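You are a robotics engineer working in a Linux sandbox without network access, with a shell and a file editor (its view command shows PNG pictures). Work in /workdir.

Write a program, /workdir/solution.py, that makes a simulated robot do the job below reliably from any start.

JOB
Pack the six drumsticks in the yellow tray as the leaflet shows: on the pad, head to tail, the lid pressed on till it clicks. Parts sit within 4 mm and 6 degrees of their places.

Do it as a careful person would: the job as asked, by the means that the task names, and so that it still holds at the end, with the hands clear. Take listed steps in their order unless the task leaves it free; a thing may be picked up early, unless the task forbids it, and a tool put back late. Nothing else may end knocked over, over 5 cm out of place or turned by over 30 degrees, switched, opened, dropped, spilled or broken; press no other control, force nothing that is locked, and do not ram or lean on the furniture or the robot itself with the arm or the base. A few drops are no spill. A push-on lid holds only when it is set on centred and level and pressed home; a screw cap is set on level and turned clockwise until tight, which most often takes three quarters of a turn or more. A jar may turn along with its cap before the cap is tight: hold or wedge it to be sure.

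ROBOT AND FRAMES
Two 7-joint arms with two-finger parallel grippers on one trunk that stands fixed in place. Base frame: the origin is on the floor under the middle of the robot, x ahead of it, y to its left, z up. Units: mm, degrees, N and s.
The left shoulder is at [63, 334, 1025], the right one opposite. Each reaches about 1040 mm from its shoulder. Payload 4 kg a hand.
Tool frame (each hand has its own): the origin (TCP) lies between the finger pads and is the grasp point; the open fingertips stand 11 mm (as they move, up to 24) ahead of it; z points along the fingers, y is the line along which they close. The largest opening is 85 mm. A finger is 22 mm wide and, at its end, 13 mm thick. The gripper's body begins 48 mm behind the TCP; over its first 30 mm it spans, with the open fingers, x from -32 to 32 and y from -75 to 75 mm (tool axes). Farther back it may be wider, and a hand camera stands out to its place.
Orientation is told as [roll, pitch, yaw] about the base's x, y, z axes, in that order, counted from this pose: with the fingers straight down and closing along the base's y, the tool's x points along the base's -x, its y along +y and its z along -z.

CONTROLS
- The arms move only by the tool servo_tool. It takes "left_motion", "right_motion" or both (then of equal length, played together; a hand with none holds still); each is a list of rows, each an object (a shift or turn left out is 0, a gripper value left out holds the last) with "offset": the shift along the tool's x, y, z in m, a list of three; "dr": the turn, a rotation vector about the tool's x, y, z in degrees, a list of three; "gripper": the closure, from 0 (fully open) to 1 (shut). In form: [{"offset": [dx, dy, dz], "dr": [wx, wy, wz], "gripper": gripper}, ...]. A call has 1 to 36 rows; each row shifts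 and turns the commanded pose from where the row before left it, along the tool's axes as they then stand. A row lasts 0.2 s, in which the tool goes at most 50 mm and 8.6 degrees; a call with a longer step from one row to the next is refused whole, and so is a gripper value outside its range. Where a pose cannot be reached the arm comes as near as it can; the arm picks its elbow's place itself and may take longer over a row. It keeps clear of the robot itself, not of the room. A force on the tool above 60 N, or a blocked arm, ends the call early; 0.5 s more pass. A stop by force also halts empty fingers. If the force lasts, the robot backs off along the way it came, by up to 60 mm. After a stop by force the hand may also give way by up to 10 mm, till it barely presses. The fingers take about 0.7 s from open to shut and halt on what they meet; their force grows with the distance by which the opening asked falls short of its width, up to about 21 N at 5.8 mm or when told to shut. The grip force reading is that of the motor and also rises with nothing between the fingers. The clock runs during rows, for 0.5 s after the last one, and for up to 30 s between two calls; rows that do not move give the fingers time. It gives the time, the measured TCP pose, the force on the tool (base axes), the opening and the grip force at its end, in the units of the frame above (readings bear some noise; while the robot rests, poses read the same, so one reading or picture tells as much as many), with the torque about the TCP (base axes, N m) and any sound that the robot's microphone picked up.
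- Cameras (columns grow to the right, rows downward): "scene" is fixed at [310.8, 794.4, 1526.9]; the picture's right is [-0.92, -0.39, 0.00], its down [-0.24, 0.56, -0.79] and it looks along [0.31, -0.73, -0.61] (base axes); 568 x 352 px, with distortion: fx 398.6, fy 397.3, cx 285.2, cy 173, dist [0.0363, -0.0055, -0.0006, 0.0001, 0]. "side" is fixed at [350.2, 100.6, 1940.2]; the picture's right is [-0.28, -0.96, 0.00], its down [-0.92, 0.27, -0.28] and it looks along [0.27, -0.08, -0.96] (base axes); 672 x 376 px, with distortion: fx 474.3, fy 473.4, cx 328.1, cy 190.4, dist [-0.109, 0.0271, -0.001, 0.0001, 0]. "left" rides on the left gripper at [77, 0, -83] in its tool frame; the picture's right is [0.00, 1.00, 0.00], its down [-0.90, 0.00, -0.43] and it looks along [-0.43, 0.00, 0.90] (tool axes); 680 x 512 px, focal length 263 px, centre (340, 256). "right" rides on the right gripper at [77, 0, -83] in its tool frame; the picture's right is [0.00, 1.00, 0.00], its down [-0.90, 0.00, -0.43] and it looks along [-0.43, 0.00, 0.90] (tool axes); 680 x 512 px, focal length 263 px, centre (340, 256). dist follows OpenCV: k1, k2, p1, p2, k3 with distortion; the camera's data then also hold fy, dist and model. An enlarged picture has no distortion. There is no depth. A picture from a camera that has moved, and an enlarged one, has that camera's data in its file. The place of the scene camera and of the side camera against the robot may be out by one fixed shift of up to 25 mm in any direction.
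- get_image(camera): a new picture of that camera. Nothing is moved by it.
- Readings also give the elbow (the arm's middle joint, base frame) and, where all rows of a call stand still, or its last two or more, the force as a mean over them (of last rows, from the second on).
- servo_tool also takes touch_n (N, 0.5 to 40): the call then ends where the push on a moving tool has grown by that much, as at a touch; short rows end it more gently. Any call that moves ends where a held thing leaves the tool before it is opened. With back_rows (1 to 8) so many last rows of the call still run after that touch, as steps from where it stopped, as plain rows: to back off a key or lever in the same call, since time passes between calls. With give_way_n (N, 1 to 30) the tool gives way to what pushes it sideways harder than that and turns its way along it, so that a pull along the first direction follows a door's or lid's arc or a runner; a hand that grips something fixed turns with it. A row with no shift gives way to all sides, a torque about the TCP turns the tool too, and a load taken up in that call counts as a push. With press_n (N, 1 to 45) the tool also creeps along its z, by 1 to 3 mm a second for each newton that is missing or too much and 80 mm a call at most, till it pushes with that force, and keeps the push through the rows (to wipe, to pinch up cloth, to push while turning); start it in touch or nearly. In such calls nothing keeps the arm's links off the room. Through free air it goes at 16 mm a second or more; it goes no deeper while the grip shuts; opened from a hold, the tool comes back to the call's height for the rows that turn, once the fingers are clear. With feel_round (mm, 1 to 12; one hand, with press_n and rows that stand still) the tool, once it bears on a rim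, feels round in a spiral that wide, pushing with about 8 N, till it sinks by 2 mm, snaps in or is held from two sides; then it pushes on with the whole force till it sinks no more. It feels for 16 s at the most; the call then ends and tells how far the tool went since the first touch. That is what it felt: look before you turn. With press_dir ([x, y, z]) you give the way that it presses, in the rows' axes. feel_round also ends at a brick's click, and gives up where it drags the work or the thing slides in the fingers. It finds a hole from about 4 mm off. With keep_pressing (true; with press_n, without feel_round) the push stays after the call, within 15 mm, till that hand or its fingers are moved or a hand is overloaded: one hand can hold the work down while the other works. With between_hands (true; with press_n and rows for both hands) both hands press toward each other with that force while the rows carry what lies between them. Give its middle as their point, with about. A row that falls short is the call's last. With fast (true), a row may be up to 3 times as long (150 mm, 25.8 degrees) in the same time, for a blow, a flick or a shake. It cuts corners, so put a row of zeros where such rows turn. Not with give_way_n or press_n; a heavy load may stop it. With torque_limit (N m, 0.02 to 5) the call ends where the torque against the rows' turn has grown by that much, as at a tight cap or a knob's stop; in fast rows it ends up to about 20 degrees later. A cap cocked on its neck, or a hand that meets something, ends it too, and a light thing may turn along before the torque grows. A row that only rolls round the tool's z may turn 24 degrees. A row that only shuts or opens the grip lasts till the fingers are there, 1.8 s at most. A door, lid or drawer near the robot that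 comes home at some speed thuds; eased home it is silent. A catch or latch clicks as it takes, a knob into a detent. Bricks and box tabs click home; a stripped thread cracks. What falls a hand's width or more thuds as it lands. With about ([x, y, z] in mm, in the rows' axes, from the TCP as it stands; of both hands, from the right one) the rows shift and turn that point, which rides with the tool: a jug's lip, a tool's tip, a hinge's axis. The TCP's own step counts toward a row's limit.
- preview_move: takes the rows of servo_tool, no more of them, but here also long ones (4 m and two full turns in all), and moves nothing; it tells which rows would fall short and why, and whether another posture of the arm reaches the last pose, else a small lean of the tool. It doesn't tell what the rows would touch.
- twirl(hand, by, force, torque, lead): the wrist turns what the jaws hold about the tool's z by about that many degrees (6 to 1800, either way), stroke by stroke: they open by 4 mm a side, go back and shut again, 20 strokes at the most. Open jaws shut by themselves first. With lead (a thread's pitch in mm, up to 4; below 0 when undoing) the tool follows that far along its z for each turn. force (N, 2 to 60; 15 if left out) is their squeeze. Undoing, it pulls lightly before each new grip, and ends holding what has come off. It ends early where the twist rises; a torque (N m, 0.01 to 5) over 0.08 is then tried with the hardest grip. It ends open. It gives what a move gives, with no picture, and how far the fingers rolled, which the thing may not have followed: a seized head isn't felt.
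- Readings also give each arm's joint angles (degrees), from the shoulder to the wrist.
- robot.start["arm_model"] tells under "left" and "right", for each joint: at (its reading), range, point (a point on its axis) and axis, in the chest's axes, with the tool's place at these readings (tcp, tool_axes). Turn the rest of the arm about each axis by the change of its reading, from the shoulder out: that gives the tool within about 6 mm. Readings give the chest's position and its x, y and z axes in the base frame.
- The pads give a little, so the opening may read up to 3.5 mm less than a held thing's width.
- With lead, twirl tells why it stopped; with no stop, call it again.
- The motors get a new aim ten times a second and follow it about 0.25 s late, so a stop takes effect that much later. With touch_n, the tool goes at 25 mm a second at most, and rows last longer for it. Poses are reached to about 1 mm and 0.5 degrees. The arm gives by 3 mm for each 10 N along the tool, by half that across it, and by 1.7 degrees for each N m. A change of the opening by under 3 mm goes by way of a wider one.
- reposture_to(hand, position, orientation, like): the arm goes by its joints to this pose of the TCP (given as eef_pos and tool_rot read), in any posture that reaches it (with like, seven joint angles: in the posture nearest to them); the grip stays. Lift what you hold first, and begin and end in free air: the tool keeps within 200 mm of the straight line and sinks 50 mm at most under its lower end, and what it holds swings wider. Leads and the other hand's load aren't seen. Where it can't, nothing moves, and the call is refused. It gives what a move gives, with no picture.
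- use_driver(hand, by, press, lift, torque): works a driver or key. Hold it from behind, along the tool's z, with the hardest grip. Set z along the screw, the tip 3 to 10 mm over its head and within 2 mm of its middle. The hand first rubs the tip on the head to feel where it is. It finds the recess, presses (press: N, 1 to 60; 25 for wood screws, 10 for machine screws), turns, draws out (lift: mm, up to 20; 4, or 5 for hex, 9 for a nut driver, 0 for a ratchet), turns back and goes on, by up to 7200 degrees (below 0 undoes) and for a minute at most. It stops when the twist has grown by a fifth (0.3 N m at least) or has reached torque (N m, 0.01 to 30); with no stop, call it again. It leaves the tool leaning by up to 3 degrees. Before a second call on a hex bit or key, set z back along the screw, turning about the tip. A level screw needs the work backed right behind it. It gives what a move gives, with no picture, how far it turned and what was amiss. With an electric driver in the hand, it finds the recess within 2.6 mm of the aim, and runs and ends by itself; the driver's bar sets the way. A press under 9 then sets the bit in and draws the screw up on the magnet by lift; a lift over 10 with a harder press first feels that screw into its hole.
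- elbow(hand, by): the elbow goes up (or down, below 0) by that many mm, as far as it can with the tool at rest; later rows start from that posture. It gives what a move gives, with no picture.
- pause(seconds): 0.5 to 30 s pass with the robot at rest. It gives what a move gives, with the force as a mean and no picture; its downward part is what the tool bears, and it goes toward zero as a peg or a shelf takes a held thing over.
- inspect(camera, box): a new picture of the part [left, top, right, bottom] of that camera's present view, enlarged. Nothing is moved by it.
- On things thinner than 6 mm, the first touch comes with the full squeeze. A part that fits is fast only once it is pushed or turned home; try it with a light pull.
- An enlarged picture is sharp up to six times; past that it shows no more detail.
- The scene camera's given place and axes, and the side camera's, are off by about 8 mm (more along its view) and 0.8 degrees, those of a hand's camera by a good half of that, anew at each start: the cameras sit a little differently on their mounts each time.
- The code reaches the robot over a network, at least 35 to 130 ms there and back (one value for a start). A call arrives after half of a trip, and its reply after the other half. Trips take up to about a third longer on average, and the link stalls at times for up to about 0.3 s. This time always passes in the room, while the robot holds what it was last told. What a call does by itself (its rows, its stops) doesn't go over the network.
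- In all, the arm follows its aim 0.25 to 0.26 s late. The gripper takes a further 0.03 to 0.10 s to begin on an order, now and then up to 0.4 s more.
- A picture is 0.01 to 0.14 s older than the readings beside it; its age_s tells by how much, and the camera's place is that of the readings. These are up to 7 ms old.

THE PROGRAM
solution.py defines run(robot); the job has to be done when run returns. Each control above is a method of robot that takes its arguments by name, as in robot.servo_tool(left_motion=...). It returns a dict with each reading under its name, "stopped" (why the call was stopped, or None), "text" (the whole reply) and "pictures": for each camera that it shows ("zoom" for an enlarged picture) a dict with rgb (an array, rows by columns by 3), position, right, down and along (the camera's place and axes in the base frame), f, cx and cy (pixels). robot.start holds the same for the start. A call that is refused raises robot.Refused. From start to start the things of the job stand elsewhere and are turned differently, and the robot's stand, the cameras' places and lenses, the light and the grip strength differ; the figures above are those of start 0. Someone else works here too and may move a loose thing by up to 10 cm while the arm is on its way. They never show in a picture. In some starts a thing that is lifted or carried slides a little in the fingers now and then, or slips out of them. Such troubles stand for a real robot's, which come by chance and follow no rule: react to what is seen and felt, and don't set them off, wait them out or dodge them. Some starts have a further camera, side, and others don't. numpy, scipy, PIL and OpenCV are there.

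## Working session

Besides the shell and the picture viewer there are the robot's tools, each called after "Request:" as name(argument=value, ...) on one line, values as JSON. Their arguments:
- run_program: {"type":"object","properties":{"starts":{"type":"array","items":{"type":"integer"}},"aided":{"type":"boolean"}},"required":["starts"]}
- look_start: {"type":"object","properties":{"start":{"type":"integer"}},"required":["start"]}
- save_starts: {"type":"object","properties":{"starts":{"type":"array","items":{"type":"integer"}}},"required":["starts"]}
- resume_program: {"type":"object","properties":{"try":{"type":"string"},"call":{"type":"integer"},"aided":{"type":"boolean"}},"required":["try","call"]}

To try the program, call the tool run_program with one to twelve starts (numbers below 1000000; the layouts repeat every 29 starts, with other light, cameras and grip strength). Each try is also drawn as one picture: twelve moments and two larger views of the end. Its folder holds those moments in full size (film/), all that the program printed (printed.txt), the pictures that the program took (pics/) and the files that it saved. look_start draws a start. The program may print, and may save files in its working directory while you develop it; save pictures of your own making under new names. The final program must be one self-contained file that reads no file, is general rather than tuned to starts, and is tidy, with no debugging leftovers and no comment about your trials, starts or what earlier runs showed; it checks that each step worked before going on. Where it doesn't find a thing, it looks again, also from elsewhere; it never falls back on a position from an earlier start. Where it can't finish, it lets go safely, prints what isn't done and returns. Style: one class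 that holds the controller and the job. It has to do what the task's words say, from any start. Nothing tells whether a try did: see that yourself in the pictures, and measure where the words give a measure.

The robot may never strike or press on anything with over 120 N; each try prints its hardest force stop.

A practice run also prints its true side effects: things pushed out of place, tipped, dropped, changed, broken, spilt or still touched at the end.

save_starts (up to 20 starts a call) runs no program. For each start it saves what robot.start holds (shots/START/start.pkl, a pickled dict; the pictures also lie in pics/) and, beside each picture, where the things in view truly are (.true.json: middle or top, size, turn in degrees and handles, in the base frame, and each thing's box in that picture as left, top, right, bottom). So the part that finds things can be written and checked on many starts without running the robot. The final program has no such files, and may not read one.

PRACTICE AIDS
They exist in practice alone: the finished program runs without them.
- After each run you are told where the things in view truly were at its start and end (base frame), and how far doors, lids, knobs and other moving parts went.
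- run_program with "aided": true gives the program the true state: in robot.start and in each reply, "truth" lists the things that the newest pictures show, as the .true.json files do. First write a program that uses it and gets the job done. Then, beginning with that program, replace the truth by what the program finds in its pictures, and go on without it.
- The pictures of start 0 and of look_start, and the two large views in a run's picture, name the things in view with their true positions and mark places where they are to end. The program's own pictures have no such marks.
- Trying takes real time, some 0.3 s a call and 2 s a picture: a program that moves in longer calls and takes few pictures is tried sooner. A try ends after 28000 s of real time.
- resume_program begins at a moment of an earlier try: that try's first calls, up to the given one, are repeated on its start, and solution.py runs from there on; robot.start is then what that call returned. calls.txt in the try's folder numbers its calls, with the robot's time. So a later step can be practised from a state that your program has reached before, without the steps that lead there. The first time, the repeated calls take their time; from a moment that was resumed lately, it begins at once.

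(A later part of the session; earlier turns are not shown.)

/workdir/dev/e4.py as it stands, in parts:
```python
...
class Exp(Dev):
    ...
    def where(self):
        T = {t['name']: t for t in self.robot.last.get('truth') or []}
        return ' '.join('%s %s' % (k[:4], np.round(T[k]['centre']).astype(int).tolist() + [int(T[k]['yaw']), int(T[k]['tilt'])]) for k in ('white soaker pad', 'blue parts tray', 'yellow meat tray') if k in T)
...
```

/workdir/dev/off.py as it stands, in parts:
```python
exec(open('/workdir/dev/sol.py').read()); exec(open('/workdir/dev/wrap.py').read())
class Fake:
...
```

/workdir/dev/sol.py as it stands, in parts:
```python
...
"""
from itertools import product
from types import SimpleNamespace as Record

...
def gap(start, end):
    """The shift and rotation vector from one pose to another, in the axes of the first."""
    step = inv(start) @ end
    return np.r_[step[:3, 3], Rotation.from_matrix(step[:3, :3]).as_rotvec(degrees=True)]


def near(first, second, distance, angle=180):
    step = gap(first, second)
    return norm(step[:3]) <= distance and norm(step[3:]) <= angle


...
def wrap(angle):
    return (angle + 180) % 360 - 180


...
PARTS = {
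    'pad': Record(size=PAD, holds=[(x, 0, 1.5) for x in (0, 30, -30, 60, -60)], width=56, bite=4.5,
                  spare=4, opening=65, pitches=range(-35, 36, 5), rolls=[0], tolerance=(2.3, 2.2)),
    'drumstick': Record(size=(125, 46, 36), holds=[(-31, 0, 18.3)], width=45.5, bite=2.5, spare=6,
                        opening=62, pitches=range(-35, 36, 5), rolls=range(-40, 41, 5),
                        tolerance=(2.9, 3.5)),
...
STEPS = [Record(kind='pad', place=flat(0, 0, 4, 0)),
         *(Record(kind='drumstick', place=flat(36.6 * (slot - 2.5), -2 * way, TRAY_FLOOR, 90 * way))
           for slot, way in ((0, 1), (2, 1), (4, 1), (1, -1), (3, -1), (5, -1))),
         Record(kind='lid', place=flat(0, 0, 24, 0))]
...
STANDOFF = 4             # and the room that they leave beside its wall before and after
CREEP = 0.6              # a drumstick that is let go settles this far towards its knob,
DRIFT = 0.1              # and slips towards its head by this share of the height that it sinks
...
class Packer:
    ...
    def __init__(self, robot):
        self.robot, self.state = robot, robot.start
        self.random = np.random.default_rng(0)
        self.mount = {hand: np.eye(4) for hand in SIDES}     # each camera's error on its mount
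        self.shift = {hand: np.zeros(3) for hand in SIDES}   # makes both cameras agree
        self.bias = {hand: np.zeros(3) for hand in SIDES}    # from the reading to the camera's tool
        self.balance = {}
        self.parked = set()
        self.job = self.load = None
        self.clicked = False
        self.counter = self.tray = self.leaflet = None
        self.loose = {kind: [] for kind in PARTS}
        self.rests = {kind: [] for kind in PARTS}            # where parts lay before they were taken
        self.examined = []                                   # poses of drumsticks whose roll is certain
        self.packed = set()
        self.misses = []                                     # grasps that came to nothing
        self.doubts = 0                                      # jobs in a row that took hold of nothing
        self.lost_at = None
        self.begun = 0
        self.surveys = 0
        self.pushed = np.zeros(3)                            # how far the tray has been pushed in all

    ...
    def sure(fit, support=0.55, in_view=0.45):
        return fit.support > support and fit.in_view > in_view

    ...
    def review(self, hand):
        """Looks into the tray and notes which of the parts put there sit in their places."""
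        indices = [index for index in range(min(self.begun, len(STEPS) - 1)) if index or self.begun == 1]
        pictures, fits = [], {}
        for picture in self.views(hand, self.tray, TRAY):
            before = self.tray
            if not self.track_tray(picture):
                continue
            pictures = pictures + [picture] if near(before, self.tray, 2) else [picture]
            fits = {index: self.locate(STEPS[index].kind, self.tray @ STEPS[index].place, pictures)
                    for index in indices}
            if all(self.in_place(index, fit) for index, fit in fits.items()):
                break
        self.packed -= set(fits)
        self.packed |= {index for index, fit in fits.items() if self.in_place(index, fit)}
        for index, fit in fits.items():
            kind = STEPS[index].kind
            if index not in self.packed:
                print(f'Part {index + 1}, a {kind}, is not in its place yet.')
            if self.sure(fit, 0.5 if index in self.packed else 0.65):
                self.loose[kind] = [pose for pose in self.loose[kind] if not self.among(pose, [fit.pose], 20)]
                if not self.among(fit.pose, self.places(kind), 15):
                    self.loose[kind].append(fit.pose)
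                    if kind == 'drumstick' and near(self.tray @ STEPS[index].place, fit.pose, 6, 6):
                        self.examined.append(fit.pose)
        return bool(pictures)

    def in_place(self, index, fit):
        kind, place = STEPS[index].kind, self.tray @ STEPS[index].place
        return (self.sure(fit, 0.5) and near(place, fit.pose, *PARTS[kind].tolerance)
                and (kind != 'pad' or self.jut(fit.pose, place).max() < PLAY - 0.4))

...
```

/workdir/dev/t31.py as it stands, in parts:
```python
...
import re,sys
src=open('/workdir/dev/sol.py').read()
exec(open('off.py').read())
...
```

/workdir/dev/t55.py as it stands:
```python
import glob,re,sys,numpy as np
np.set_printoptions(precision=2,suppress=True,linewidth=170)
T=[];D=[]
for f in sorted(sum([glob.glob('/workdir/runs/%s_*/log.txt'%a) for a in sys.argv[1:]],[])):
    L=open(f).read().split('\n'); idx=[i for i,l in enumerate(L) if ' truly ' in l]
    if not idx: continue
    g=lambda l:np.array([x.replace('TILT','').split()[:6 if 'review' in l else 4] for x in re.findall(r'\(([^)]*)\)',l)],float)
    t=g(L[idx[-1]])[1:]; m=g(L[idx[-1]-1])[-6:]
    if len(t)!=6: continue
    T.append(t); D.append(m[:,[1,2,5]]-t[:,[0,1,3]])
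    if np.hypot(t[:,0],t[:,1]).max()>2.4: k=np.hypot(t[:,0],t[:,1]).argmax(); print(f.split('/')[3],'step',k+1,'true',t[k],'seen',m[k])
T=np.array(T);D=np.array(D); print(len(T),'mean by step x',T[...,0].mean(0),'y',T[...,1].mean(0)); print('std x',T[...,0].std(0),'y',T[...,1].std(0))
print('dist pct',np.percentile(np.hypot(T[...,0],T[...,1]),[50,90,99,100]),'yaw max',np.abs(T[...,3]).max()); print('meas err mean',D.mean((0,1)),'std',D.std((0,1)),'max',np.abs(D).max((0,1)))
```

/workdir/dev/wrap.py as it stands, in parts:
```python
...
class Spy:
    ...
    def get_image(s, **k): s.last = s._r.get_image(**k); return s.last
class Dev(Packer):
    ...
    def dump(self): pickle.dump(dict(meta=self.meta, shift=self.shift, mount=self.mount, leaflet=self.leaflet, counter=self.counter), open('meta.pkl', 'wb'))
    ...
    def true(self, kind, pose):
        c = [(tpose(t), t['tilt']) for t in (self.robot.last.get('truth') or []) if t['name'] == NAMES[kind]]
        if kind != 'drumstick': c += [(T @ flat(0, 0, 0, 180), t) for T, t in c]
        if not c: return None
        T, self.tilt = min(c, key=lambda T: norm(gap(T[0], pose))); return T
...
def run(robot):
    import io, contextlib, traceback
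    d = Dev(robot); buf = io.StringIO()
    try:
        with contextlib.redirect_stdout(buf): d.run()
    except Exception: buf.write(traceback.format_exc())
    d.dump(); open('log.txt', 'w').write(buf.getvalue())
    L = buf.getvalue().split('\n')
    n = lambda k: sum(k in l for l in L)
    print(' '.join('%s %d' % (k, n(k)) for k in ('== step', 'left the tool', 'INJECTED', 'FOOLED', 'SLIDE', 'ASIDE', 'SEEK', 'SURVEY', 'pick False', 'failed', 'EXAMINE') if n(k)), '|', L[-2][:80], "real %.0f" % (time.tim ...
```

```bash
cd /workdir && for r in $(ls runs | cut -d_ -f1 | sort -u | tail -16); do n=$(ls -d runs/${r}_* | wc -l); a=$(grep -l ' truly ' runs/${r}_*/log.txt 2>/dev/null | wc -l); echo -n "$r:$n/$a  "; done; echo; sed -n 1,60p runs/044_start1048/log.txt | cut -c1-190 | tail -38
```

```text
025:1/0  032:10/10  033:1/0  034:1/0  035:6/6  036:12/0  037:12/0  038:1/1  039:6/6  040:12/0  041:9/0  042:8/0  043:4/4  044:4/4  045:12/0  046:12/0  
  123     #21 track_tray tray sup 0.96 view 0.52 moved [ 0.1 -0.  -0.5 -0.   0.  -0. ] true-err [ 0.9  0.5 -0.7 -0.   0.  -0.2] tilt 0
  125   STOP stopped in row 4 (left hand): the force on the tool changed by as much as w [ 0.2 -1.   0.6] [-0.4, -0.7, 1.2]
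  125     #22 check_load pad sup 0.99 view 0.87 moved [-0.  0. -0.  0. -0.  0.] true-err [-0.1  1.3 -1.1  0.1 -0.2  0.4] tilt 0
  125     #22 track_tray tray sup 0.97 view 0.32 moved [-0.  -0.  -0.3 -0.   0.  -0. ] true-err [-0.2  1.4 -0.5 -0.   0.  -0.3] tilt 0
  125   let go [-0.9 -0.2  9.6] J [50.0, 54.3, 37.7, 60.9, -30.8, 73.9, -105.0]
  132     #23 track_tray tray sup 0.98 view 1.00 moved [ 0.5 -0.4 -0.1 -0.   0.  -0. ] true-err [ 0.3  1.  -0.3 -0.   0.  -0.3] tilt 0
  132   review #23 [0] (0.99 -0.9 0.1 0.5 -0.0 -0.0)
  132   truly (-1.0 -0.0 -0.5 0.0)
  136 == step 1 drumstick right at [ 709. -208.  845.] slopes [ 1. -0.] flip 0 lean [-0. 10.] cost 50 
  142     #24 refind drumstick sup 0.90 view 1.00 moved [ 0.  -0.4 -0.1  0.   0.3  0.3] true-err [ 1.1 -1.2  0.9  0.   0.3  0.2] tilt 0
  148     #25 refind drumstick sup 0.87 view 1.00 moved [-0.5  0.3  0.  -0.   0.3  0. ] true-err [ 0.6 -0.9  0.9 -0.   0.3  0.2] tilt 0
  152   pick True w 44.8 31.4
  154     #26 check_load drumstick sup 0.77 view 0.88 moved [-0.5 -0.3  0.7  0.  -0.3 -0. ] true-err [-0.  -1.   1.5 -0.4 -0.2  0.2] tilt 1
  154     #26 track_tray tray sup 0.96 view 0.60 moved [ 0.   0.7  0.2 -0.  -0.  -0.1] true-err [ 0.4  1.8 -0.  -0.  -0.  -0.4] tilt 0
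  159     #27 check_load drumstick sup 0.88 view 0.88 moved [-0.5  0.1  0.2 -0.   0.5  0.1] true-err [-0.6 -0.5  2.3  0.   0.6  0.3] tilt 1
  159     #27 track_tray tray sup 0.88 view 0.52 moved [-0.4  1.   0.1  0.   0.   0.1] true-err [-0.   2.  -0.1  0.   0.  -0.4] tilt 0
  162     #28 check_load drumstick sup 0.92 view 0.88 moved [-0.2 -0.   0.3  0.   0.2  0.2] true-err [-1.  -0.2  2.2  0.   0.3 -0.1] tilt 1
  162     #28 track_tray tray sup 0.83 view 0.52 moved [-0.   0.8  0.  -0.   0.   0.1] true-err [ 0.9  1.8 -0.2 -0.   0.  -0.3] tilt 0
  162   let go [-90.7  -2.1  17.4] J [-0.6, 48.3, -48.4, 79.1, 45.4, 63.0, -55.8]
  167     #29 track_tray tray sup 0.96 view 1.00 moved [-1.6  0.1  0.2 -0.   0.  -0.4] true-err [ 0.4  1.2  0.  -0.   0.  -0.7] tilt 0
  167   review #29 [0, 1] (0.91 0.3 -1.6 0.7 0.1 0.4)
  167   truly (0.0 0.0 -0.5 0.0) (1.4 -1.5 0.0 0.0)
  167 == step 2 drumstick right at [ 576. -381.  845.] slopes [-0. -0.] flip 0 lean [-0.  0.] cost 16 
  171     #30 refind drumstick sup 0.93 view 1.00 moved [-1.   0.7 -0.2 -0.  -0.  -0. ] true-err [ 1.2 -0.5  1.1 -0.  -0.   0. ] tilt 0
  176     #31 refind drumstick sup 0.89 view 1.00 moved [-0.7 -0.   0.   0.   0.1  0.2] true-err [ 0.5 -0.6  1.1  0.   0.1  0.2] tilt 0
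  179   pick True w 45.5 32.1
  182     #32 check_load drumstick sup 0.92 view 0.88 moved [-0.4  0.4  0.4 -0.   0.5 -0. ] true-err [ 0.1 -0.8  1.9  0.1  0.4  0.2] tilt 0
  182     #32 track_tray tray sup 0.94 view 0.71 moved [ 0.1  0.8  0.2 -0.  -0.   0.1] true-err [ 0.5  2.   0.  -0.  -0.  -0.6] tilt 0
  187     #33 check_load drumstick sup 0.89 view 0.88 moved [-0.7  0.1  0.3 -0.   0.2 -0. ] true-err [-0.4 -0.9  2.2 -0.1  0.2 -0.5] tilt 1
  187     #33 track_tray tray sup 0.89 view 0.71 moved [ 0.7  0.4  0.2  0.  -0.  -0. ] true-err [ 1.2  1.5  0.   0.  -0.  -0.6] tilt 0
  189     #34 check_load drumstick sup 0.92 view 0.87 moved [-0.2 -0.   0.1  0.   0.1  0. ] true-err [-0.6 -1.   1.9 -0.1  0.4 -0.5] tilt 0
  189     #34 track_tray tray sup 0.91 view 0.72 moved [-0.   0.2  0.1  0.   0.   0. ] true-err [ 1.1  1.4 -0.1  0.   0.  -0.5] tilt 0
  191   STOP stopped in row 4 (right hand): the force on the tool changed by as much as  [-0.6  0.9  2.6] [0.5, -0.3, -0.4]
  191     #35 check_load drumstick sup 0.92 view 0.88 moved [ 0.1  0.   0.1  0.  -0.1  0.1] true-err [-0.7  0.   2.2  0.2 -0.1 -0.4] tilt 1
  191     #35 track_tray tray sup 0.87 view 0.68 moved [-0.2  0.4  0.3  0.  -0.  -0.1] true-err [ 1.   1.5  0.1  0.  -0.  -0.6] tilt 0
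  191   let go [-18.   -2.3  10.4] J [10.7, 58.2, -46.9, 56.2, 38.8, 79.7, -50.5]
  196     #36 track_tray tray sup 0.98 view 1.00 moved [-0.1 -0.1 -0.   0.  -0.  -0. ] true-err [ 0.9  1.  -0.2  0.  -0.  -0.6] tilt 0
  196   review #36 [0, 1, 2] (0.93 0.6 -1.4 0.3 0.1 0.4) (0.94 1.7 -0.5 0.3 0.0 0.3)
```

```bash
cd /workdir && cat > dev/mc.py <<'E'
import numpy as np
r=np.random.default_rng(0); N=400000
def place(n): return r.normal(size=(n,2))*np.where(r.random((n,1))<0.15,1.9,0.85)
def seen(e): return np.sqrt(((e+r.normal(size=e.shape)*0.55)**2).sum(1)+(0.4+0.4*r.normal(size=len(e)))**2)
for first in (2.9,2.5,2.3,2.0,1.8):
    e=place(N); sets=0
    for k in range(6):
        bad=(seen(e)>(first if k<2 else 2.9)) if k==0 else bad&(seen(e)>(first if k<2 else 2.9))
        e[bad]=place(bad.sum()); sets+=bad.mean()
    e+=r.normal(size=e.shape)*0.35
    bad=seen(e)>2.9; e[bad]=place(bad.sum())*0.8; sets+=bad.mean()
    e+=r.normal(size=e.shape)*0.25
    print(first,'re-sets/run %.2f'%(6*sets),'fail/run for slot offset 0,0.5,1,1.5:',['%.2f%%'%(600*(np.hypot(e[:,0],e[:,1]+d)>4).mean()) for d in (0,.5,1,1.5)],
          'pct',np.percentile(np.hypot(*(e+r.normal(size=e.shape)*0.45).T),[50,90,97]).round(2))
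E
python dev/mc.py
```

```text
2.9 re-sets/run 0.68 fail/run for slot offset 0,0.5,1,1.5: ['0.10%', '0.15%', '0.62%', '3.27%'] pct [1.23 2.23 2.73]
2.5 re-sets/run 0.97 fail/run for slot offset 0,0.5,1,1.5: ['0.10%', '0.13%', '0.41%', '2.37%'] pct [1.21 2.17 2.66]
2.3 re-sets/run 1.23 fail/run for slot offset 0,0.5,1,1.5: ['0.07%', '0.09%', '0.29%', '1.86%'] pct [1.19 2.14 2.61]
2.0 re-sets/run 1.90 fail/run for slot offset 0,0.5,1,1.5: ['0.06%', '0.07%', '0.21%', '1.37%'] pct [1.16 2.08 2.54]
1.8 re-sets/run 2.58 fail/run for slot offset 0,0.5,1,1.5: ['0.04%', '0.06%', '0.17%', '1.11%'] pct [1.13 2.04 2.5 ]
```

```bash
cd /workdir && cp dev/sol.py dev/final_045.py && python - <<'E'
s=open('dev/sol.py').read()
s=s.replace("""from itertools import product
""","""from collections import Counter
from itertools import product
""",1)
s=s.replace("""CREEP = 0.6 ""","""SNUG = 2.3               # a part just put in is set again, up to twice, if it lies farther off
CREEP = 0.6 """,1)
s=s.replace("""        self.packed = set()
""","""        self.packed = set()
        self.faults = Counter()                              # how often each step was found amiss
""",1)
old="""        self.packed -= set(fits)
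        self.packed |= {index for index, fit in fits.items() if self.in_place(index, fit)}
        for index, fit in fits.items():
            kind = STEPS[index].kind
            if index not in self.packed:
"""
new="""        amiss = {index for index, fit in fits.items() if not self.in_place(index, fit)}
        self.packed = (self.packed | set(fits)) - amiss
        self.faults.update(amiss)
        for index, fit in fits.items():
            kind = STEPS[index].kind
            if index in amiss:
"""
assert old in s; s=s.replace(old,new,1)
old="""        return (self.sure(fit, 0.5) and near(place, fit.pose, *PARTS[kind].tolerance)
"""
new="""        distance, angle = PARTS[kind].tolerance
        if index not in self.packed and self.faults[index] < 2:
            distance = min(distance, SNUG)
        return (self.sure(fit, 0.5) and near(place, fit.pose, distance, angle)
"""
assert old in s; s=s.replace(old,new,1)
open('dev/sol.py','w').write(s)
w=open('dev/wrap.py').read()
if 'AFTERLID' not in w:
    w=w.replace("""    d.dump(); open('log.txt'""","""    try:
        with contextlib.redirect_stdout(buf):
            d.robot.get_image(camera='scene'); T = d.true('tray', d.tray)
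            print('AFTERLID', *['(%s)' % ' '.join('%.1f' % v for v in gap(T @ s.place, d.true(s.kind, T @ s.place))[[0, 1, 2, 5]]) for s in STEPS[:7]])
    except Exception: pass
    d.dump(); open('log.txt'""",1)
    w=w.replace("""'|', L[-2][:80]""","""'|', [l for l in L if l and 'AFTERLID' not in l][-1][:80]""",1)
    open('dev/wrap.py','w').write(w)
E
diff dev/final_045.py dev/sol.py; cat dev/sol.py dev/wrap.py > solution.py; python -c "import ast;ast.parse(open('/workdir/solution.py').read())"
```

```text
7a8
> from collections import Counter
182a184
> SNUG = 2.3               # a part just put in is set again, up to twice, if it lies farther off
235a238
>         self.faults = Counter()                              # how often each step was found amiss
920,921c923,925
<         self.packed -= set(fits)
<         self.packed |= {index for index, fit in fits.items() if self.in_place(index, fit)}
---
>         amiss = {index for index, fit in fits.items() if not self.in_place(index, fit)}
>         self.packed = (self.packed | set(fits)) - amiss
>         self.faults.update(amiss)
924c928
<             if index not in self.packed:
---
>             if index in amiss:
936c940,943
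<         return (self.sure(fit, 0.5) and near(place, fit.pose, *PARTS[kind].tolerance)
---
>         distance, angle = PARTS[kind].tolerance
>         if index not in self.packed and self.faults[index] < 2:
>             distance = min(distance, SNUG)
>         return (self.sure(fit, 0.5) and near(place, fit.pose, distance, angle)
```

Request:
run_program(starts=[1085,1087,1072,1075,1066,1069,1074,1082,1086,1077,1079,1084], aided=true)

```text
start 1085: the program ran to its end; ended at 425 s after 280 calls; force stops 0; side effects: none; picture: runs/047_start1085/film.png
truly, at the start (base frame, mm): yellow meat tray middle [607.0, 62.0, 855.0], turned -172.0 degrees; white soaker pad middle [557.0, 325.0, 859.0], turned -90.0 degrees; chicken drumstick middle [659.0, -82.0, 858.0], turned 12.0 degrees; chicken drumstick middle [574.0, -295.0, 862.0], turned -12.0 degrees; chicken drumstick middle [578.0, -382.0, 862.0], turned 176.0 degrees; chicken drumstick middle [710.0, -209.0, 862.0], turned -174.0 degrees; chicken drumstick middle [708.0, -297.0, 862.0], turned 9.0 degrees; chicken drumstick middle [709.0, -384.0, 862.0], turned -6.0 degrees; clear pack lid middle [692.0, 325.0, 867.0], turned -90.0 degrees; blue parts tray middle [642.0, 325.0, 849.0], turned -90.0 degrees
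truly, at the end (base frame, mm): yellow meat tray middle [607.0, 61.0, 855.0], turned -172.0 degrees; white soaker pad middle [607.0, 61.0, 845.0], turned 8.0 degrees; chicken drumstick middle [697.0, 74.0, 865.0], turned -82.0 degrees; chicken drumstick middle [659.0, 68.0, 865.0], turned 97.0 degrees; chicken drumstick middle [516.0, 49.0, 865.0], turned 98.0 degrees; chicken drumstick middle [625.0, 65.0, 865.0], turned -82.0 degrees; chicken drumstick middle [589.0, 56.0, 865.0], turned 97.0 degrees; chicken drumstick middle [552.0, 57.0, 865.0], turned -83.0 degrees; clear pack lid middle [607.0, 61.0, 887.0], turned -173.0 degrees; blue parts tray middle [642.0, 325.0, 849.0], turned -90.0 degrees; steel chicken tray middle [642.0, -295.0, 846.0], turned -90.0 degrees
== step 9 pick False 1 EXAMINE 1 | Six drumsticks are packed on the pad and the lid has clicked. real 427

start 1087: the program ran to its end; ended at 400 s after 274 calls; force stops 0; side effects: none; picture: runs/047_start1087/film.png
truly, at the start (base frame, mm): yellow meat tray middle [638.0, 6.0, 855.0], turned -171.0 degrees; white soaker pad middle [557.0, 275.0, 859.0], turned -90.0 degrees; chicken drumstick middle [576.0, -257.0, 862.0], turned 7.0 degrees; chicken drumstick middle [574.0, -345.0, 862.0], turned -12.0 degrees; chicken drumstick middle [578.0, -432.0, 862.0], turned 176.0 degrees; chicken drumstick middle [710.0, -259.0, 862.0], turned -174.0 degrees; chicken drumstick middle [708.0, -347.0, 862.0], turned 9.0 degrees; chicken drumstick middle [709.0, -434.0, 862.0], turned -6.0 degrees; clear pack lid middle [692.0, 275.0, 867.0], turned -90.0 degrees; blue parts tray middle [642.0, 275.0, 849.0], turned -90.0 degrees; steel chicken tray middle [642.0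, -345.0, 846.0], turned -90.0 degrees
truly, at the end (base frame, mm): yellow meat tray middle [637.0, 6.0, 855.0], turned -171.0 degrees; white soaker pad middle [639.0, 5.0, 845.0], turned 9.0 degrees; chicken drumstick middle [727.0, 23.0, 865.0], turned -82.0 degrees; chicken drumstick middle [693.0, 12.0, 865.0], turned 99.0 degrees; chicken drumstick middle [583.0, -2.0, 865.0], turned -81.0 degrees; chicken drumstick middle [655.0, 8.0, 865.0], turned -81.0 degrees; chicken drumstick middle [547.0, -11.0, 865.0], turned 99.0 degrees; chicken drumstick middle [620.0, -1.0, 865.0], turned 99.0 degrees; clear pack lid middle [637.0, 6.0, 887.0], turned 9.0 degrees; steel chicken tray middle [642.0, -345.0, 846.0], turned -90.0 degrees; blue parts tray middle [642.0, 275.0, 849.0], turned -90.0 degrees
== step 10 pick False 1 EXAMINE 1 | Six drumsticks are packed on the pad and the lid has clicked. real 442

start 1072: the program ran to its end; ended at 459 s after 332 calls; force stops 0; side effects: none; picture: runs/047_start1072/film.png
truly, at the start (base frame, mm): yellow meat tray middle [687.0, 142.0, 855.0], turned -179.0 degrees; white soaker pad middle [607.0, 375.0, 859.0], turned -90.0 degrees; chicken drumstick middle [626.0, -157.0, 862.0], turned 7.0 degrees; chicken drumstick middle [624.0, -245.0, 862.0], turned -12.0 degrees; chicken drumstick middle [628.0, -332.0, 862.0], turned 176.0 degrees; chicken drumstick middle [760.0, -159.0, 862.0], turned -174.0 degrees; chicken drumstick middle [725.0, 8.0, 858.0], turned -178.0 degrees; chicken drumstick middle [692.0, -462.0, 858.0], turned -2.0 degrees; clear pack lid middle [742.0, 375.0, 867.0], turned -90.0 degrees
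truly, at the end (base frame, mm): yellow meat tray middle [689.0, 143.0, 855.0], turned -179.0 degrees; white soaker pad middle [689.0, 142.0, 845.0], turned -179.0 degrees; chicken drumstick middle [708.0, 146.0, 865.0], turned -90.0 degrees; chicken drumstick middle [779.0, 146.0, 865.0], turned -88.0 degrees; chicken drumstick middle [597.0, 141.0, 865.0], turned 90.0 degrees; chicken drumstick middle [636.0, 145.0, 865.0], turned -90.0 degrees; chicken drumstick middle [743.0, 141.0, 865.0], turned 90.0 degrees; chicken drumstick middle [670.0, 139.0, 865.0], turned 90.0 degrees; clear pack lid middle [689.0, 143.0, 887.0], turned -180.0 degrees; blue parts tray middle [692.0, 375.0, 849.0], turned -90.0 degrees; steel chicken tray middle [692.0, -245.0, 846.0], turned -90.0 degrees
== step 11 ASIDE 1 pick False 1 EXAMINE 1 | Six drumsticks are packed on the pad and the lid has clicked. real 498

start 1075: the program ran to its end; ended at 399 s after 269 calls; force stops 0; side effects: none; picture: runs/047_start1075/film.png
truly, at the start (base frame, mm): yellow meat tray middle [718.0, 96.0, 855.0], turned 85.0 degrees; white soaker pad middle [607.0, 375.0, 859.0], turned -90.0 degrees; chicken drumstick middle [626.0, -157.0, 862.0], turned 7.0 degrees; chicken drumstick middle [624.0, -245.0, 862.0], turned -12.0 degrees; chicken drumstick middle [628.0, -332.0, 862.0], turned 176.0 degrees; chicken drumstick middle [760.0, -159.0, 862.0], turned -174.0 degrees; chicken drumstick middle [758.0, -247.0, 862.0], turned 9.0 degrees; chicken drumstick middle [759.0, -423.0, 858.0], turned 15.0 degrees; clear pack lid middle [742.0, 375.0, 867.0], turned -90.0 degrees; steel chicken tray middle [692.0, -245.0, 846.0], turned -90.0 degrees
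truly, at the end (base frame, mm): yellow meat tray middle [718.0, 95.0, 855.0], turned 85.0 degrees; white soaker pad middle [718.0, 95.0, 845.0], turned -95.0 degrees; chicken drumstick middle [724.0, 186.0, 865.0], turned -5.0 degrees; chicken drumstick middle [719.0, 78.0, 865.0], turned 175.0 degrees; chicken drumstick middle [710.0, 4.0, 865.0], turned 175.0 degrees; chicken drumstick middle [725.0, 150.0, 865.0], turned 175.0 degrees; chicken drumstick middle [717.0, 115.0, 865.0], turned -6.0 degrees; chicken drumstick middle [712.0, 42.0, 865.0], turned -5.0 degrees; clear pack lid middle [718.0, 95.0, 887.0], turned -95.0 degrees; blue parts tray middle [692.0, 375.0, 849.0], turned -90.0 degrees; steel chicken tray middle [692.0, -245.0, 846.0], turned -90.0 degrees
== step 9 pick False 1 EXAMINE 1 | Six drumsticks are packed on the pad and the lid has clicked. real 469

start 1066: the program ran to its end; ended at 409 s after 304 calls; force stops 0; side effects: none; picture: runs/047_start1066/film.png
truly, at the start (base frame, mm): yellow meat tray middle [643.0, 27.0, 855.0], turned -79.0 degrees; white soaker pad middle [607.0, 325.0, 859.0], turned -90.0 degrees; chicken drumstick middle [603.0, -534.0, 858.0], turned -39.0 degrees; chicken drumstick middle [624.0, -295.0, 862.0], turned -12.0 degrees; chicken drumstick middle [628.0, -382.0, 862.0], turned 176.0 degrees; chicken drumstick middle [760.0, -209.0, 862.0], turned -174.0 degrees; chicken drumstick middle [758.0, -297.0, 862.0], turned 9.0 degrees; chicken drumstick middle [759.0, -384.0, 862.0], turned -6.0 degrees; clear pack lid middle [742.0, 325.0, 867.0], turned -90.0 degrees; steel chicken tray middle [692.0, -295.0, 846.0], turned -90.0 degrees
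truly, at the end (base frame, mm): yellow meat tray middle [645.0, 23.0, 855.0], turned -79.0 degrees; white soaker pad middle [645.0, 24.0, 845.0], turned -79.0 degrees; chicken drumstick middle [651.0, 5.0, 865.0], turned -169.0 degrees; chicken drumstick middle [639.0, 40.0, 865.0], turned 11.0 degrees; chicken drumstick middle [664.0, -68.0, 865.0], turned -169.0 degrees; chicken drumstick middle [636.0, 78.0, 865.0], turned -169.0 degrees; chicken drumstick middle [654.0, -31.0, 865.0], turned 11.0 degrees; chicken drumstick middle [624.0, 113.0, 865.0], turned 11.0 degrees; clear pack lid middle [645.0, 23.0, 887.0], turned -79.0 degrees; blue parts tray middle [692.0, 325.0, 849.0], turned -90.0 degrees; steel chicken tray middle [692.0, -295.0, 846.0], turned -90.0 degrees
== step 9 | Six drumsticks are packed on the pad and the lid has clicked. real 453

start 1069: the program ran to its end; ended at 444 s after 320 calls; force stops 0; side effects: none; picture: runs/047_start1069/film.png
truly, at the start (base frame, mm): yellow meat tray middle [621.0, 82.0, 855.0], turned 23.0 degrees; white soaker pad middle [557.0, 375.0, 859.0], turned -90.0 degrees; chicken drumstick middle [576.0, -157.0, 862.0], turned 7.0 degrees; chicken drumstick middle [574.0, -245.0, 862.0], turned -12.0 degrees; chicken drumstick middle [578.0, -332.0, 862.0], turned 176.0 degrees; chicken drumstick middle [710.0, -159.0, 862.0], turned -174.0 degrees; chicken drumstick middle [708.0, -247.0, 862.0], turned 9.0 degrees; chicken drumstick middle [709.0, -334.0, 862.0], turned -6.0 degrees; clear pack lid middle [692.0, 375.0, 867.0], turned -90.0 degrees; steel chicken tray middle [642.0, -245.0, 846.0], turned -90.0 degrees
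truly, at the end (base frame, mm): yellow meat tray middle [621.0, 83.0, 855.0], turned 23.0 degrees; white soaker pad middle [621.0, 82.0, 845.0], turned 23.0 degrees; chicken drumstick middle [672.0, 104.0, 865.0], turned 113.0 degrees; chicken drumstick middle [703.0, 122.0, 865.0], turned -67.0 degrees; chicken drumstick middle [536.0, 46.0, 865.0], turned 113.0 degrees; chicken drumstick middle [638.0, 91.0, 865.0], turned -68.0 degrees; chicken drumstick middle [569.0, 65.0, 865.0], turned -67.0 degrees; chicken drumstick middle [605.0, 74.0, 865.0], turned 113.0 degrees; clear pack lid middle [621.0, 83.0, 887.0], turned 23.0 degrees; blue parts tray middle [642.0, 375.0, 849.0], turned -90.0 degrees; steel chicken tray middle [642.0, -245.0, 846.0], turned -90.0 degrees
== step 10 left the tool 2 SEEK 1 failed 2 | Six drumsticks are packed on the pad and the lid has clicked. real 477

start 1074: the program ran to its end; ended at 416 s after 292 calls; force stops 0; side effects: none; picture: runs/047_start1074/film.png
truly, at the start (base frame, mm): yellow meat tray middle [630.0, 102.0, 855.0], turned 119.0 degrees; white soaker pad middle [557.0, 425.0, 859.0], turned -90.0 degrees; chicken drumstick middle [592.0, -414.0, 858.0], turned -33.0 degrees; chicken drumstick middle [574.0, -195.0, 862.0], turned -12.0 degrees; chicken drumstick middle [578.0, -282.0, 862.0], turned 176.0 degrees; chicken drumstick middle [710.0, -109.0, 862.0], turned -174.0 degrees; chicken drumstick middle [708.0, -197.0, 862.0], turned 9.0 degrees; chicken drumstick middle [709.0, -284.0, 862.0], turned -6.0 degrees; clear pack lid middle [692.0, 425.0, 867.0], turned -90.0 degrees; steel chicken tray middle [642.0, -195.0, 846.0], turned -90.0 degrees; blue parts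 tray middle [642.0, 425.0, 849.0], turned -90.0 degrees
truly, at the end (base frame, mm): yellow meat tray middle [629.0, 100.0, 855.0], turned 119.0 degrees; white soaker pad middle [629.0, 101.0, 845.0], turned -60.0 degrees; chicken drumstick middle [581.0, 179.0, 865.0], turned 30.0 degrees; chicken drumstick middle [602.0, 148.0, 865.0], turned -150.0 degrees; chicken drumstick middle [675.0, 22.0, 865.0], turned -150.0 degrees; chicken drumstick middle [640.0, 85.0, 865.0], turned -151.0 degrees; chicken drumstick middle [653.0, 51.0, 865.0], turned 30.0 degrees; chicken drumstick middle [617.0, 114.0, 865.0], turned 29.0 degrees; clear pack lid middle [629.0, 100.0, 887.0], turned 119.0 degrees; blue parts tray middle [642.0, 425.0, 849.0], turned -90.0 degrees; steel chicken tray middle [642.0, -195.0, 846.0], turned -90.0 degrees
== step 10 left the tool 2 SEEK 1 pick False 1 failed 2 EXAMINE 2 | Six drumsticks are packed on the pad and the lid has clicked. real 485

start 1082: the program ran to its end; ended at 439 s after 304 calls; force stops 0; side effects: none; picture: runs/047_start1082/film.png
truly, at the start (base frame, mm): yellow meat tray middle [631.0, 15.0, 855.0], turned 19.0 degrees; white soaker pad middle [557.0, 325.0, 859.0], turned -90.0 degrees; chicken drumstick middle [576.0, -207.0, 862.0], turned 7.0 degrees; chicken drumstick middle [556.0, -308.0, 862.0], turned 32.0 degrees; chicken drumstick middle [671.0, -468.0, 858.0], turned -7.0 degrees; chicken drumstick middle [710.0, -209.0, 862.0], turned -174.0 degrees; chicken drumstick middle [708.0, -297.0, 862.0], turned 9.0 degrees; chicken drumstick middle [709.0, -384.0, 862.0], turned -6.0 degrees; clear pack lid middle [692.0, 325.0, 867.0], turned -90.0 degrees; blue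 parts tray middle [642.0, 325.0, 849.0], turned -90.0 degrees; steel chicken tray middle [642.0, -295.0, 846.0], turned -90.0 degrees
truly, at the end (base frame, mm): yellow meat tray middle [635.0, 18.0, 855.0], turned 18.0 degrees; white soaker pad middle [634.0, 16.0, 845.0], turned -162.0 degrees; chicken drumstick middle [650.0, 26.0, 865.0], turned -71.0 degrees; chicken drumstick middle [687.0, 35.0, 865.0], turned 108.0 degrees; chicken drumstick middle [722.0, 50.0, 865.0], turned -72.0 degrees; chicken drumstick middle [583.0, 2.0, 865.0], turned -72.0 degrees; chicken drumstick middle [549.0, -14.0, 865.0], turned 108.0 degrees; chicken drumstick middle [617.0, 8.0, 865.0], turned 108.0 degrees; clear pack lid middle [635.0, 18.0, 887.0], turned 18.0 degrees; blue parts tray middle [642.0, 325.0, 849.0], turned -90.0 degrees; steel chicken tray middle [642.0, -295.0, 846.0], turned -90.0 degrees
== step 9 ASIDE 1 EXAMINE 2 | Six drumsticks are packed on the pad and the lid has clicked. real 432

start 1086: the program ran to its end; ended at 429 s after 322 calls; force stops 0; side effects: none; picture: runs/047_start1086/film.png
truly, at the start (base frame, mm): yellow meat tray middle [675.0, -9.0, 855.0], turned 28.0 degrees; white soaker pad middle [609.0, 348.0, 859.0], turned -91.0 degrees; chicken drumstick middle [626.0, -207.0, 862.0], turned 7.0 degrees; chicken drumstick middle [624.0, -295.0, 862.0], turned -12.0 degrees; chicken drumstick middle [628.0, -382.0, 862.0], turned 176.0 degrees; chicken drumstick middle [760.0, -209.0, 862.0], turned -174.0 degrees; chicken drumstick middle [758.0, -297.0, 862.0], turned 9.0 degrees; chicken drumstick middle [759.0, -384.0, 862.0], turned -6.0 degrees; clear pack lid middle [744.0, 346.0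, 867.0], turned -91.0 degrees; blue parts tray middle [694.0, 347.0, 849.0], turned -91.0 degrees; steel chicken tray middle [692.0, -295.0, 846.0], turned -90.0 degrees
truly, at the end (base frame, mm): yellow meat tray middle [676.0, -9.0, 855.0], turned 29.0 degrees; white soaker pad middle [678.0, -9.0, 845.0], turned 28.0 degrees; chicken drumstick middle [755.0, 37.0, 865.0], turned -61.0 degrees; chicken drumstick middle [597.0, -56.0, 865.0], turned 119.0 degrees; chicken drumstick middle [630.0, -33.0, 865.0], turned -62.0 degrees; chicken drumstick middle [725.0, 16.0, 865.0], turned 118.0 degrees; chicken drumstick middle [663.0, -20.0, 865.0], turned 118.0 degrees; chicken drumstick middle [691.0, 2.0, 865.0], turned -61.0 degrees; clear pack lid middle [676.0, -9.0, 887.0], turned -151.0 degrees; blue parts tray middle [694.0, 347.0, 849.0], turned -91.0 degrees; steel chicken tray middle [692.0, -295.0, 846.0], turned -90.0 degrees
== step 11 pick False 2 EXAMINE 1 | Six drumsticks are packed on the pad and the lid has clicked. real 441

start 1077: the program ran to its end; ended at 383 s after 269 calls; force stops 0; side effects: none; picture: runs/047_start1077/film.png
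truly, at the start (base frame, mm): yellow meat tray middle [573.0, -17.0, 855.0], turned -91.0 degrees; white soaker pad middle [553.0, 313.0, 859.0], turned -88.0 degrees; chicken drumstick middle [576.0, -207.0, 862.0], turned 7.0 degrees; chicken drumstick middle [574.0, -295.0, 862.0], turned -12.0 degrees; chicken drumstick middle [578.0, -382.0, 862.0], turned 176.0 degrees; chicken drumstick middle [710.0, -209.0, 862.0], turned -174.0 degrees; chicken drumstick middle [708.0, -297.0, 862.0], turned 9.0 degrees; chicken drumstick middle [709.0, -384.0, 862.0], turned -6.0 degrees; clear pack lid middle [687.0, 317.0, 867.0], turned -88.0 degrees; blue parts tray middle [637.0, 316.0, 849.0], turned -88.0 degrees; steel chicken tray middle [642.0, -295.0, 846.0], turned -90.0 degrees
truly, at the end (base frame, mm): yellow meat tray middle [572.0, -17.0, 855.0], turned -91.0 degrees; white soaker pad middle [572.0, -17.0, 845.0], turned -91.0 degrees; chicken drumstick middle [571.0, 73.0, 865.0], turned 0.0 degrees; chicken drumstick middle [577.0, 37.0, 865.0], turned 179.0 degrees; chicken drumstick middle [573.0, -36.0, 865.0], turned 178.0 degrees; chicken drumstick middle [570.0, -108.0, 865.0], turned 179.0 degrees; chicken drumstick middle [570.0, 2.0, 865.0], turned -2.0 degrees; chicken drumstick middle [568.0, -72.0, 865.0], turned -2.0 degrees; clear pack lid middle [572.0, -17.0, 887.0], turned 89.0 degrees; blue parts tray middle [637.0, 316.0, 849.0], turned -88.0 degrees; steel chicken tray middle [642.0, -295.0, 846.0], turned -90.0 degrees
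== step 9 pick False 1 EXAMINE 1 | Six drumsticks are packed on the pad and the lid has clicked. real 445

start 1079: the program ran to its end; ended at 459 s after 322 calls; force stops 0; side effects: none; picture: runs/047_start1079/film.png
truly, at the start (base frame, mm): yellow meat tray middle [591.0, 130.0, 855.0], turned 168.0 degrees; white soaker pad middle [557.0, 425.0, 859.0], turned -90.0 degrees; chicken drumstick middle [576.0, -107.0, 862.0], turned 7.0 degrees; chicken drumstick middle [574.0, -195.0, 862.0], turned -12.0 degrees; chicken drumstick middle [578.0, -282.0, 862.0], turned 176.0 degrees; chicken drumstick middle [711.0, -192.0, 862.0], turned -81.0 degrees; chicken drumstick middle [630.0, -15.0, 858.0], turned 173.0 degrees; chicken drumstick middle [596.0, -403.0, 858.0], turned -17.0 degrees; clear pack lid middle [692.0, 425.0, 867.0], turned -90.0 degrees; steel chicken tray middle [642.0, -195.0, 846.0], turned -90.0 degrees; blue parts tray middle [642.0, 425.0, 849.0], turned -90.0 degrees
truly, at the end (base frame, mm): yellow meat tray middle [593.0, 128.0, 855.0], turned 168.0 degrees; white soaker pad middle [592.0, 128.0, 845.0], turned -12.0 degrees; chicken drumstick middle [648.0, 117.0, 865.0], turned 78.0 degrees; chicken drumstick middle [613.0, 126.0, 865.0], turned -103.0 degrees; chicken drumstick middle [540.0, 142.0, 865.0], turned -102.0 degrees; chicken drumstick middle [575.0, 132.0, 865.0], turned 78.0 degrees; chicken drumstick middle [682.0, 110.0, 865.0], turned -101.0 degrees; chicken drumstick middle [503.0, 146.0, 865.0], turned 78.0 degrees; clear pack lid middle [593.0, 128.0, 887.0], turned 168.0 degrees; blue parts tray middle [642.0, 425.0, 849.0], turned -90.0 degrees; steel chicken tray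 middle [642.0, -195.0, 846.0], turned -90.0 degrees
== step 10 EXAMINE 1 | Six drumsticks are packed on the pad and the lid has clicked. real 470

start 1084: the program ran to its end; ended at 405 s after 284 calls; force stops 0; side effects: none; picture: runs/047_start1084/film.png
truly, at the start (base frame, mm): yellow meat tray middle [622.0, 31.0, 855.0], turned 1.0 degrees; white soaker pad middle [557.0, 375.0, 859.0], turned -90.0 degrees; chicken drumstick middle [576.0, -157.0, 862.0], turned 7.0 degrees; chicken drumstick middle [574.0, -245.0, 862.0], turned -12.0 degrees; chicken drumstick middle [578.0, -332.0, 862.0], turned 176.0 degrees; chicken drumstick middle [710.0, -159.0, 862.0], turned -174.0 degrees; chicken drumstick middle [708.0, -247.0, 862.0], turned 9.0 degrees; chicken drumstick middle [623.0, -440.0, 858.0], turned -8.0 degrees; clear pack lid middle [692.0, 375.0, 867.0], turned -90.0 degrees; blue parts tray middle [642.0, 375.0, 849.0], turned -90.0 degrees; steel chicken tray middle [642.0, -245.0, 846.0], turned -90.0 degrees
truly, at the end (base frame, mm): yellow meat tray middle [623.0, 31.0, 855.0], turned 1.0 degrees; white soaker pad middle [623.0, 31.0, 845.0], turned -179.0 degrees; chicken drumstick middle [713.0, 33.0, 865.0], turned -89.0 degrees; chicken drumstick middle [680.0, 30.0, 865.0], turned 90.0 degrees; chicken drumstick middle [532.0, 28.0, 865.0], turned 91.0 degrees; chicken drumstick middle [641.0, 33.0, 865.0], turned -89.0 degrees; chicken drumstick middle [604.0, 27.0, 865.0], turned 91.0 degrees; chicken drumstick middle [567.0, 32.0, 865.0], turned -89.0 degrees; clear pack lid middle [623.0, 31.0, 887.0], turned 1.0 degrees; blue parts tray middle [642.0, 375.0, 849.0], turned -90.0 degrees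; steel chicken tray middle [642.0, -245.0, 846.0], turned -90.0 degrees
== step 9 | Six drumsticks are packed on the pad and the lid has clicked. real 474
```

```bash
cd /workdir && python dev/t55.py 047; python - <<'E'
import glob,re,numpy as np
np.set_printoptions(precision=2,suppress=True,linewidth=170)
A=[];B=[]
for f in sorted(glob.glob('runs/047_*/log.txt')):
    L=open(f).read().split('\n')
    g=lambda l:np.array([x.split()[:4] for x in re.findall(r'\(([^)]*)\)',l)],float)
    a=[l for l in L if 'AFTERLID' in l]; b=[l for l in L if ' truly ' in l]
    if a: A.append(g(a[0])[1:]); B.append(g(b[-1])[1:]); print(f[14:18],np.hypot(*A[-1][:,:2].T),'pre',np.hypot(*B[-1][:,:2].T).max().round(1),'resets',sum('not in its' in l for l in L))
A=np.array(A);B=np.array(B); print('after-before mean',(A-B).mean((0,1)),'std',(A-B).std((0,1))); print(np.percentile(np.hypot(A[...,0],A[...,1]),[50,90,97,100]))
E
grep -B9 -A1 'pick False' runs/047_start10{85,87,75,77}/log.txt | cut -c19-200 | grep -v track_tray
```

```text
047_start1066 step 6 true [-2.4  1.   0.  -0. ] seen [ 0.83 -1.9   0.5   0.7   0.1  -0.1 ]
047_start1077 step 3 true [-2.1  1.8  0.   0. ] seen [ 0.86 -1.7   0.4   0.5  -0.    0.2 ]
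047_start1079 step 4 true [ 2.5 -0.2  0.  -0. ] seen [ 0.75  1.6  -0.3   0.5   0.    0.2 ]
047_start1082 step 2 true [-1.9  1.9  0.   0. ] seen [ 0.84 -1.3   1.2   0.5  -0.    0.3 ]
047_start1085 step 3 true [ 1.7  2.4  0.  -1. ] seen [ 0.9  1.9  1.9  0.5 -0.1  0.2]
047_start1086 step 4 true [ 1.6  2.5  0.  -1. ] seen [ 0.83  1.    1.9   0.3  -0.1  -0.5 ]
12 mean by step x [ 0.6  -0.73  0.27  0.24  0.04 -0.47] y [ 0.17  0.38  0.07  0.27  0.18 -0.43]
std x [1.43 0.9  1.09 1.11 1.24 1.36] y [0.89 0.88 1.17 0.89 0.84 1.11]
dist pct [1.5  2.5  2.95 2.97] yaw max 1.0
meas err mean [-0.02 -0.15  0.12] std [0.56 0.59 0.5 ] max [1.8 1.4 1.4]
1066 [1.66 0.71 0.85 0.54 0.78 1.66] pre 2.6 resets 1
1069 [1.7  0.1  1.43 1.7  1.39 2.06] pre 1.6 resets 2
1072 [1.68 1.88 1.27 2.1  0.99 1.62] pre 1.9 resets 3
1074 [1.08 0.36 2.31 0.89 1.71 1.92] pre 2.3 resets 1
1075 [2.   1.58 0.54 1.71 1.66 0.3 ] pre 2.2 resets 0
1077 [2.45 0.99 2.25 1.02 0.76 1.62] pre 2.8 resets 0
1079 [1.3  1.71 0.71 2.95 2.2  0.95] pre 2.5 resets 2
1082 [1.91 2.69 2.11 1.21 1.89 1.86] pre 2.7 resets 0
1084 [0.78 1.88 2.1  1.1  0.42 2.19] pre 2.1 resets 1
1085 [2.82 0.45 2.94 1.7  0.51 1.8 ] pre 2.9 resets 0
1086 [0.89 2.06 0.14 3.08 0.36 0.14] pre 3.0 resets 2
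1087 [0.71 2.33 1.53 1.53 2.81 0.71] pre 2.1 resets 1
after-before mean [ 0.03 -0.01  0.   -0.06] std [0.6  0.65 0.   0.23]
[1.62 2.33 2.92 3.08]
/log.txt-  309   review #56 [0, 1, 2, 3, 4, 5] (0.79 1.4 0.0 0.3 0.1 0.8) (0.81 -1.5 -0.6 -0.3 0.1 -0.0) (0.79 1.5 1.3 0.1 -0.0 0.1) (0.84 -0.0 0.0 -0.3 -0.1 -0.3) (0.79 1.6 0.0 -0.1
/log.txt-  309   truly (-1.1 -0.9 -0.5 0.0) (2.8 0.3 0.0 0.0) (-1.4 0.4 0.0 -1.0) (1.7 2.4 0.0 -1.0) (-0.7 -0.3 0.0 -1.0) (1.4 -1.0 0.0 0.0)
/log.txt-  315 == step 6 drumstick left at [658. -82. 840.] slopes [-0. -0.] flip 0 lean [  0. -10.] cost 15 
/log.txt-  322     #57 refind drumstick sup 0.23 view 0.84 moved [-23.2  42.6  24.8  29.6   1.1   0.6] true-err [65.  20.7 25.3 29.6  1.6  2.6] tilt 0
/log.txt-  322     #57 find drumstick sup 0.64 view 0.91 moved [-0.1  0.  -0.  -0.   0.2 -0.1] true-err [ -7.8 -31.3  -7.1   0.    0.2 -30.5] tilt 0
/log.txt-  322     #57 find drumstick sup 0.93 view 0.72 moved [-0.1 -0.  -0.   0.   0.4 -0. ] true-err [-0.9 -0.7  0.6  0.   0.4  0.4] tilt 0
/log.txt-  322   stock #57 drumstick 1 of 1 [565. -78. 841.]
/log.txt:  322   pick False w 62.0 0.1

/log.txt-  120   STOP stopped in row 4 (left hand): the force on the tool changed by as much as w [ 0.5 -0.2  2. ] [-0.9, 0.0, 1.4]
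/log.txt-  120     #22 check_load pad sup 0.99 view 0.88 moved [ 0.1 -0.  -0.   0.   0.3  0. ] true-err [ 1.1  0.9 -1.8 -0.1  0.2  0.1] tilt 0
/log.txt-  120   let go [ 0.3 -0.3 11.7] J [29.6, 58.2, 1.0, 44.6, -0.7, 77.4, -38.3]
/log.txt-  126   review #23 [0] (0.99 0.8 -0.3 0.2 -0.0 0.7)
/log.txt-  126   truly (1.0 -0.2 -0.5 1.0)
/log.txt-  130 == step 1 drumstick right at [ 578. -433.  845.] slopes [ 0. -0.] flip 0 lean [0. 0.] cost 101 
/log.txt-  134     #24 refind drumstick sup 0.88 view 1.00 moved [  3.1 -30.1  -0.4   0.4   0.3   0.9] true-err [-0.9  1.   0.1  0.4  0.3  0.1] tilt 0
/log.txt:  134   pick False w 62.4 0.1
/log.txt-  140   EXAMINE #27 was 0 true 0 views 3 0:93 180:88 147:83 -31:82

/log.txt-  150   review #29 [0, 1] (0.89 0.9 0.0 0.5 0.0 0.0)
/log.txt-  150   truly (0.0 0.0 -0.5 -0.0) (2.0 0.8 0.0 0.0)
/log.txt-  150 == step 2 drumstick right at [ 623. -245.  846.] slopes [-0.  0.] flip 0 lean [ 0. 25.] cost 184 
/log.txt-  159     #30 refind drumstick sup 0.92 view 1.00 moved [ 0.3 -0.2 -0.2  0.   0.3  0.2] true-err [-0.7 -0.3  1.4  0.   0.3  0.3] tilt 0
/log.txt-  163   STOP stopped in row 6 (right hand): the force on the tool changed by as much as  [ 0.3  0.2 11.7] [0.3, -0.2, 0.3]
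/log.txt-  163     #31 refind drumstick sup 0.39 view 0.65 moved [-17.5 -50.4   6.8 -31.   -7.8 -14.9] true-err [-24.2   4.9   8.2 -30.8  -8.7 -11.7] tilt 0
/log.txt-  163     #31 find drumstick sup 0.96 view 0.51 moved [-0.2 -0.1 -0.3  0.  -0.4 -0.3] true-err [-0.7 -0.   0.5  0.  -0.4  0.6] tilt 0
/log.txt-  163   stock #31 drumstick 5 of 5 [ 757. -247.  846.] [ 757. -422.  843.] [ 625. -157.  845.] [ 759. -159.  846.] [ 617. -302.  845.]
/log.txt:  166   pick False w 61.8 0.0
/log.txt-  176   EXAMINE #34 was 0 true 0 views 3 0:93 180:89 -31:85 147:84

/log.txt-  234   review #42 [0, 1, 2, 3] (0.92 1.8 -0.2 0.6 0.1 0.6) (0.94 0.7 0.3 0.5 0.0 0.2) (0.93 -1.6 0.3 0.5 -0.0 0.2)
/log.txt-  234   truly (0.0 0.0 -0.5 0.0) (2.4 0.5 0.0 0.0) (0.7 1.7 0.0 0.0) (-2.1 1.8 0.0 0.0)
/log.txt-  234 == step 4 drumstick right at [ 707. -296.  846.] slopes [-0.  0.] flip 180 lean [-0.  0.] cost 12 
/log.txt-  241     #43 refind drumstick sup 0.94 view 1.00 moved [ 0.1 -0.  -0.3  0.  -0.1  0.2] true-err [-0.6  0.9  1.2  0.  -0.1  0.4] tilt 0
/log.txt-  245   STOP stopped in row 7 (right hand): the force on the tool changed by as much as  [-0.7  0.7  5.6] [-0.6, 0.8, 0.7]
/log.txt-  245     #44 refind drumstick sup 0.00 view 1.00 moved [ 4.3 -1.2  0.4  0.   0.  -0.3] true-err [ 58.  -38.2   1.5   0.    0.    1.1] tilt 0
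/log.txt-  245     #44 find drumstick sup 0.86 view 0.78 moved [ 0.2 -0.   0.2  0.1  0.4 -0.1] true-err [-1.1  1.3  1.   0.1  0.4 -0.2] tilt 0
/log.txt-  245   stock #44 drumstick 3 of 3 [ 708. -383.  845.] [ 575. -206.  845.] [ 648. -266.  845.]
/log.txt:  248   pick False w 61.7 0.1
/log.txt-  254   EXAMINE #47 was 0 true 0 views 3 0:94 -180:89 -31:85 147:82
```

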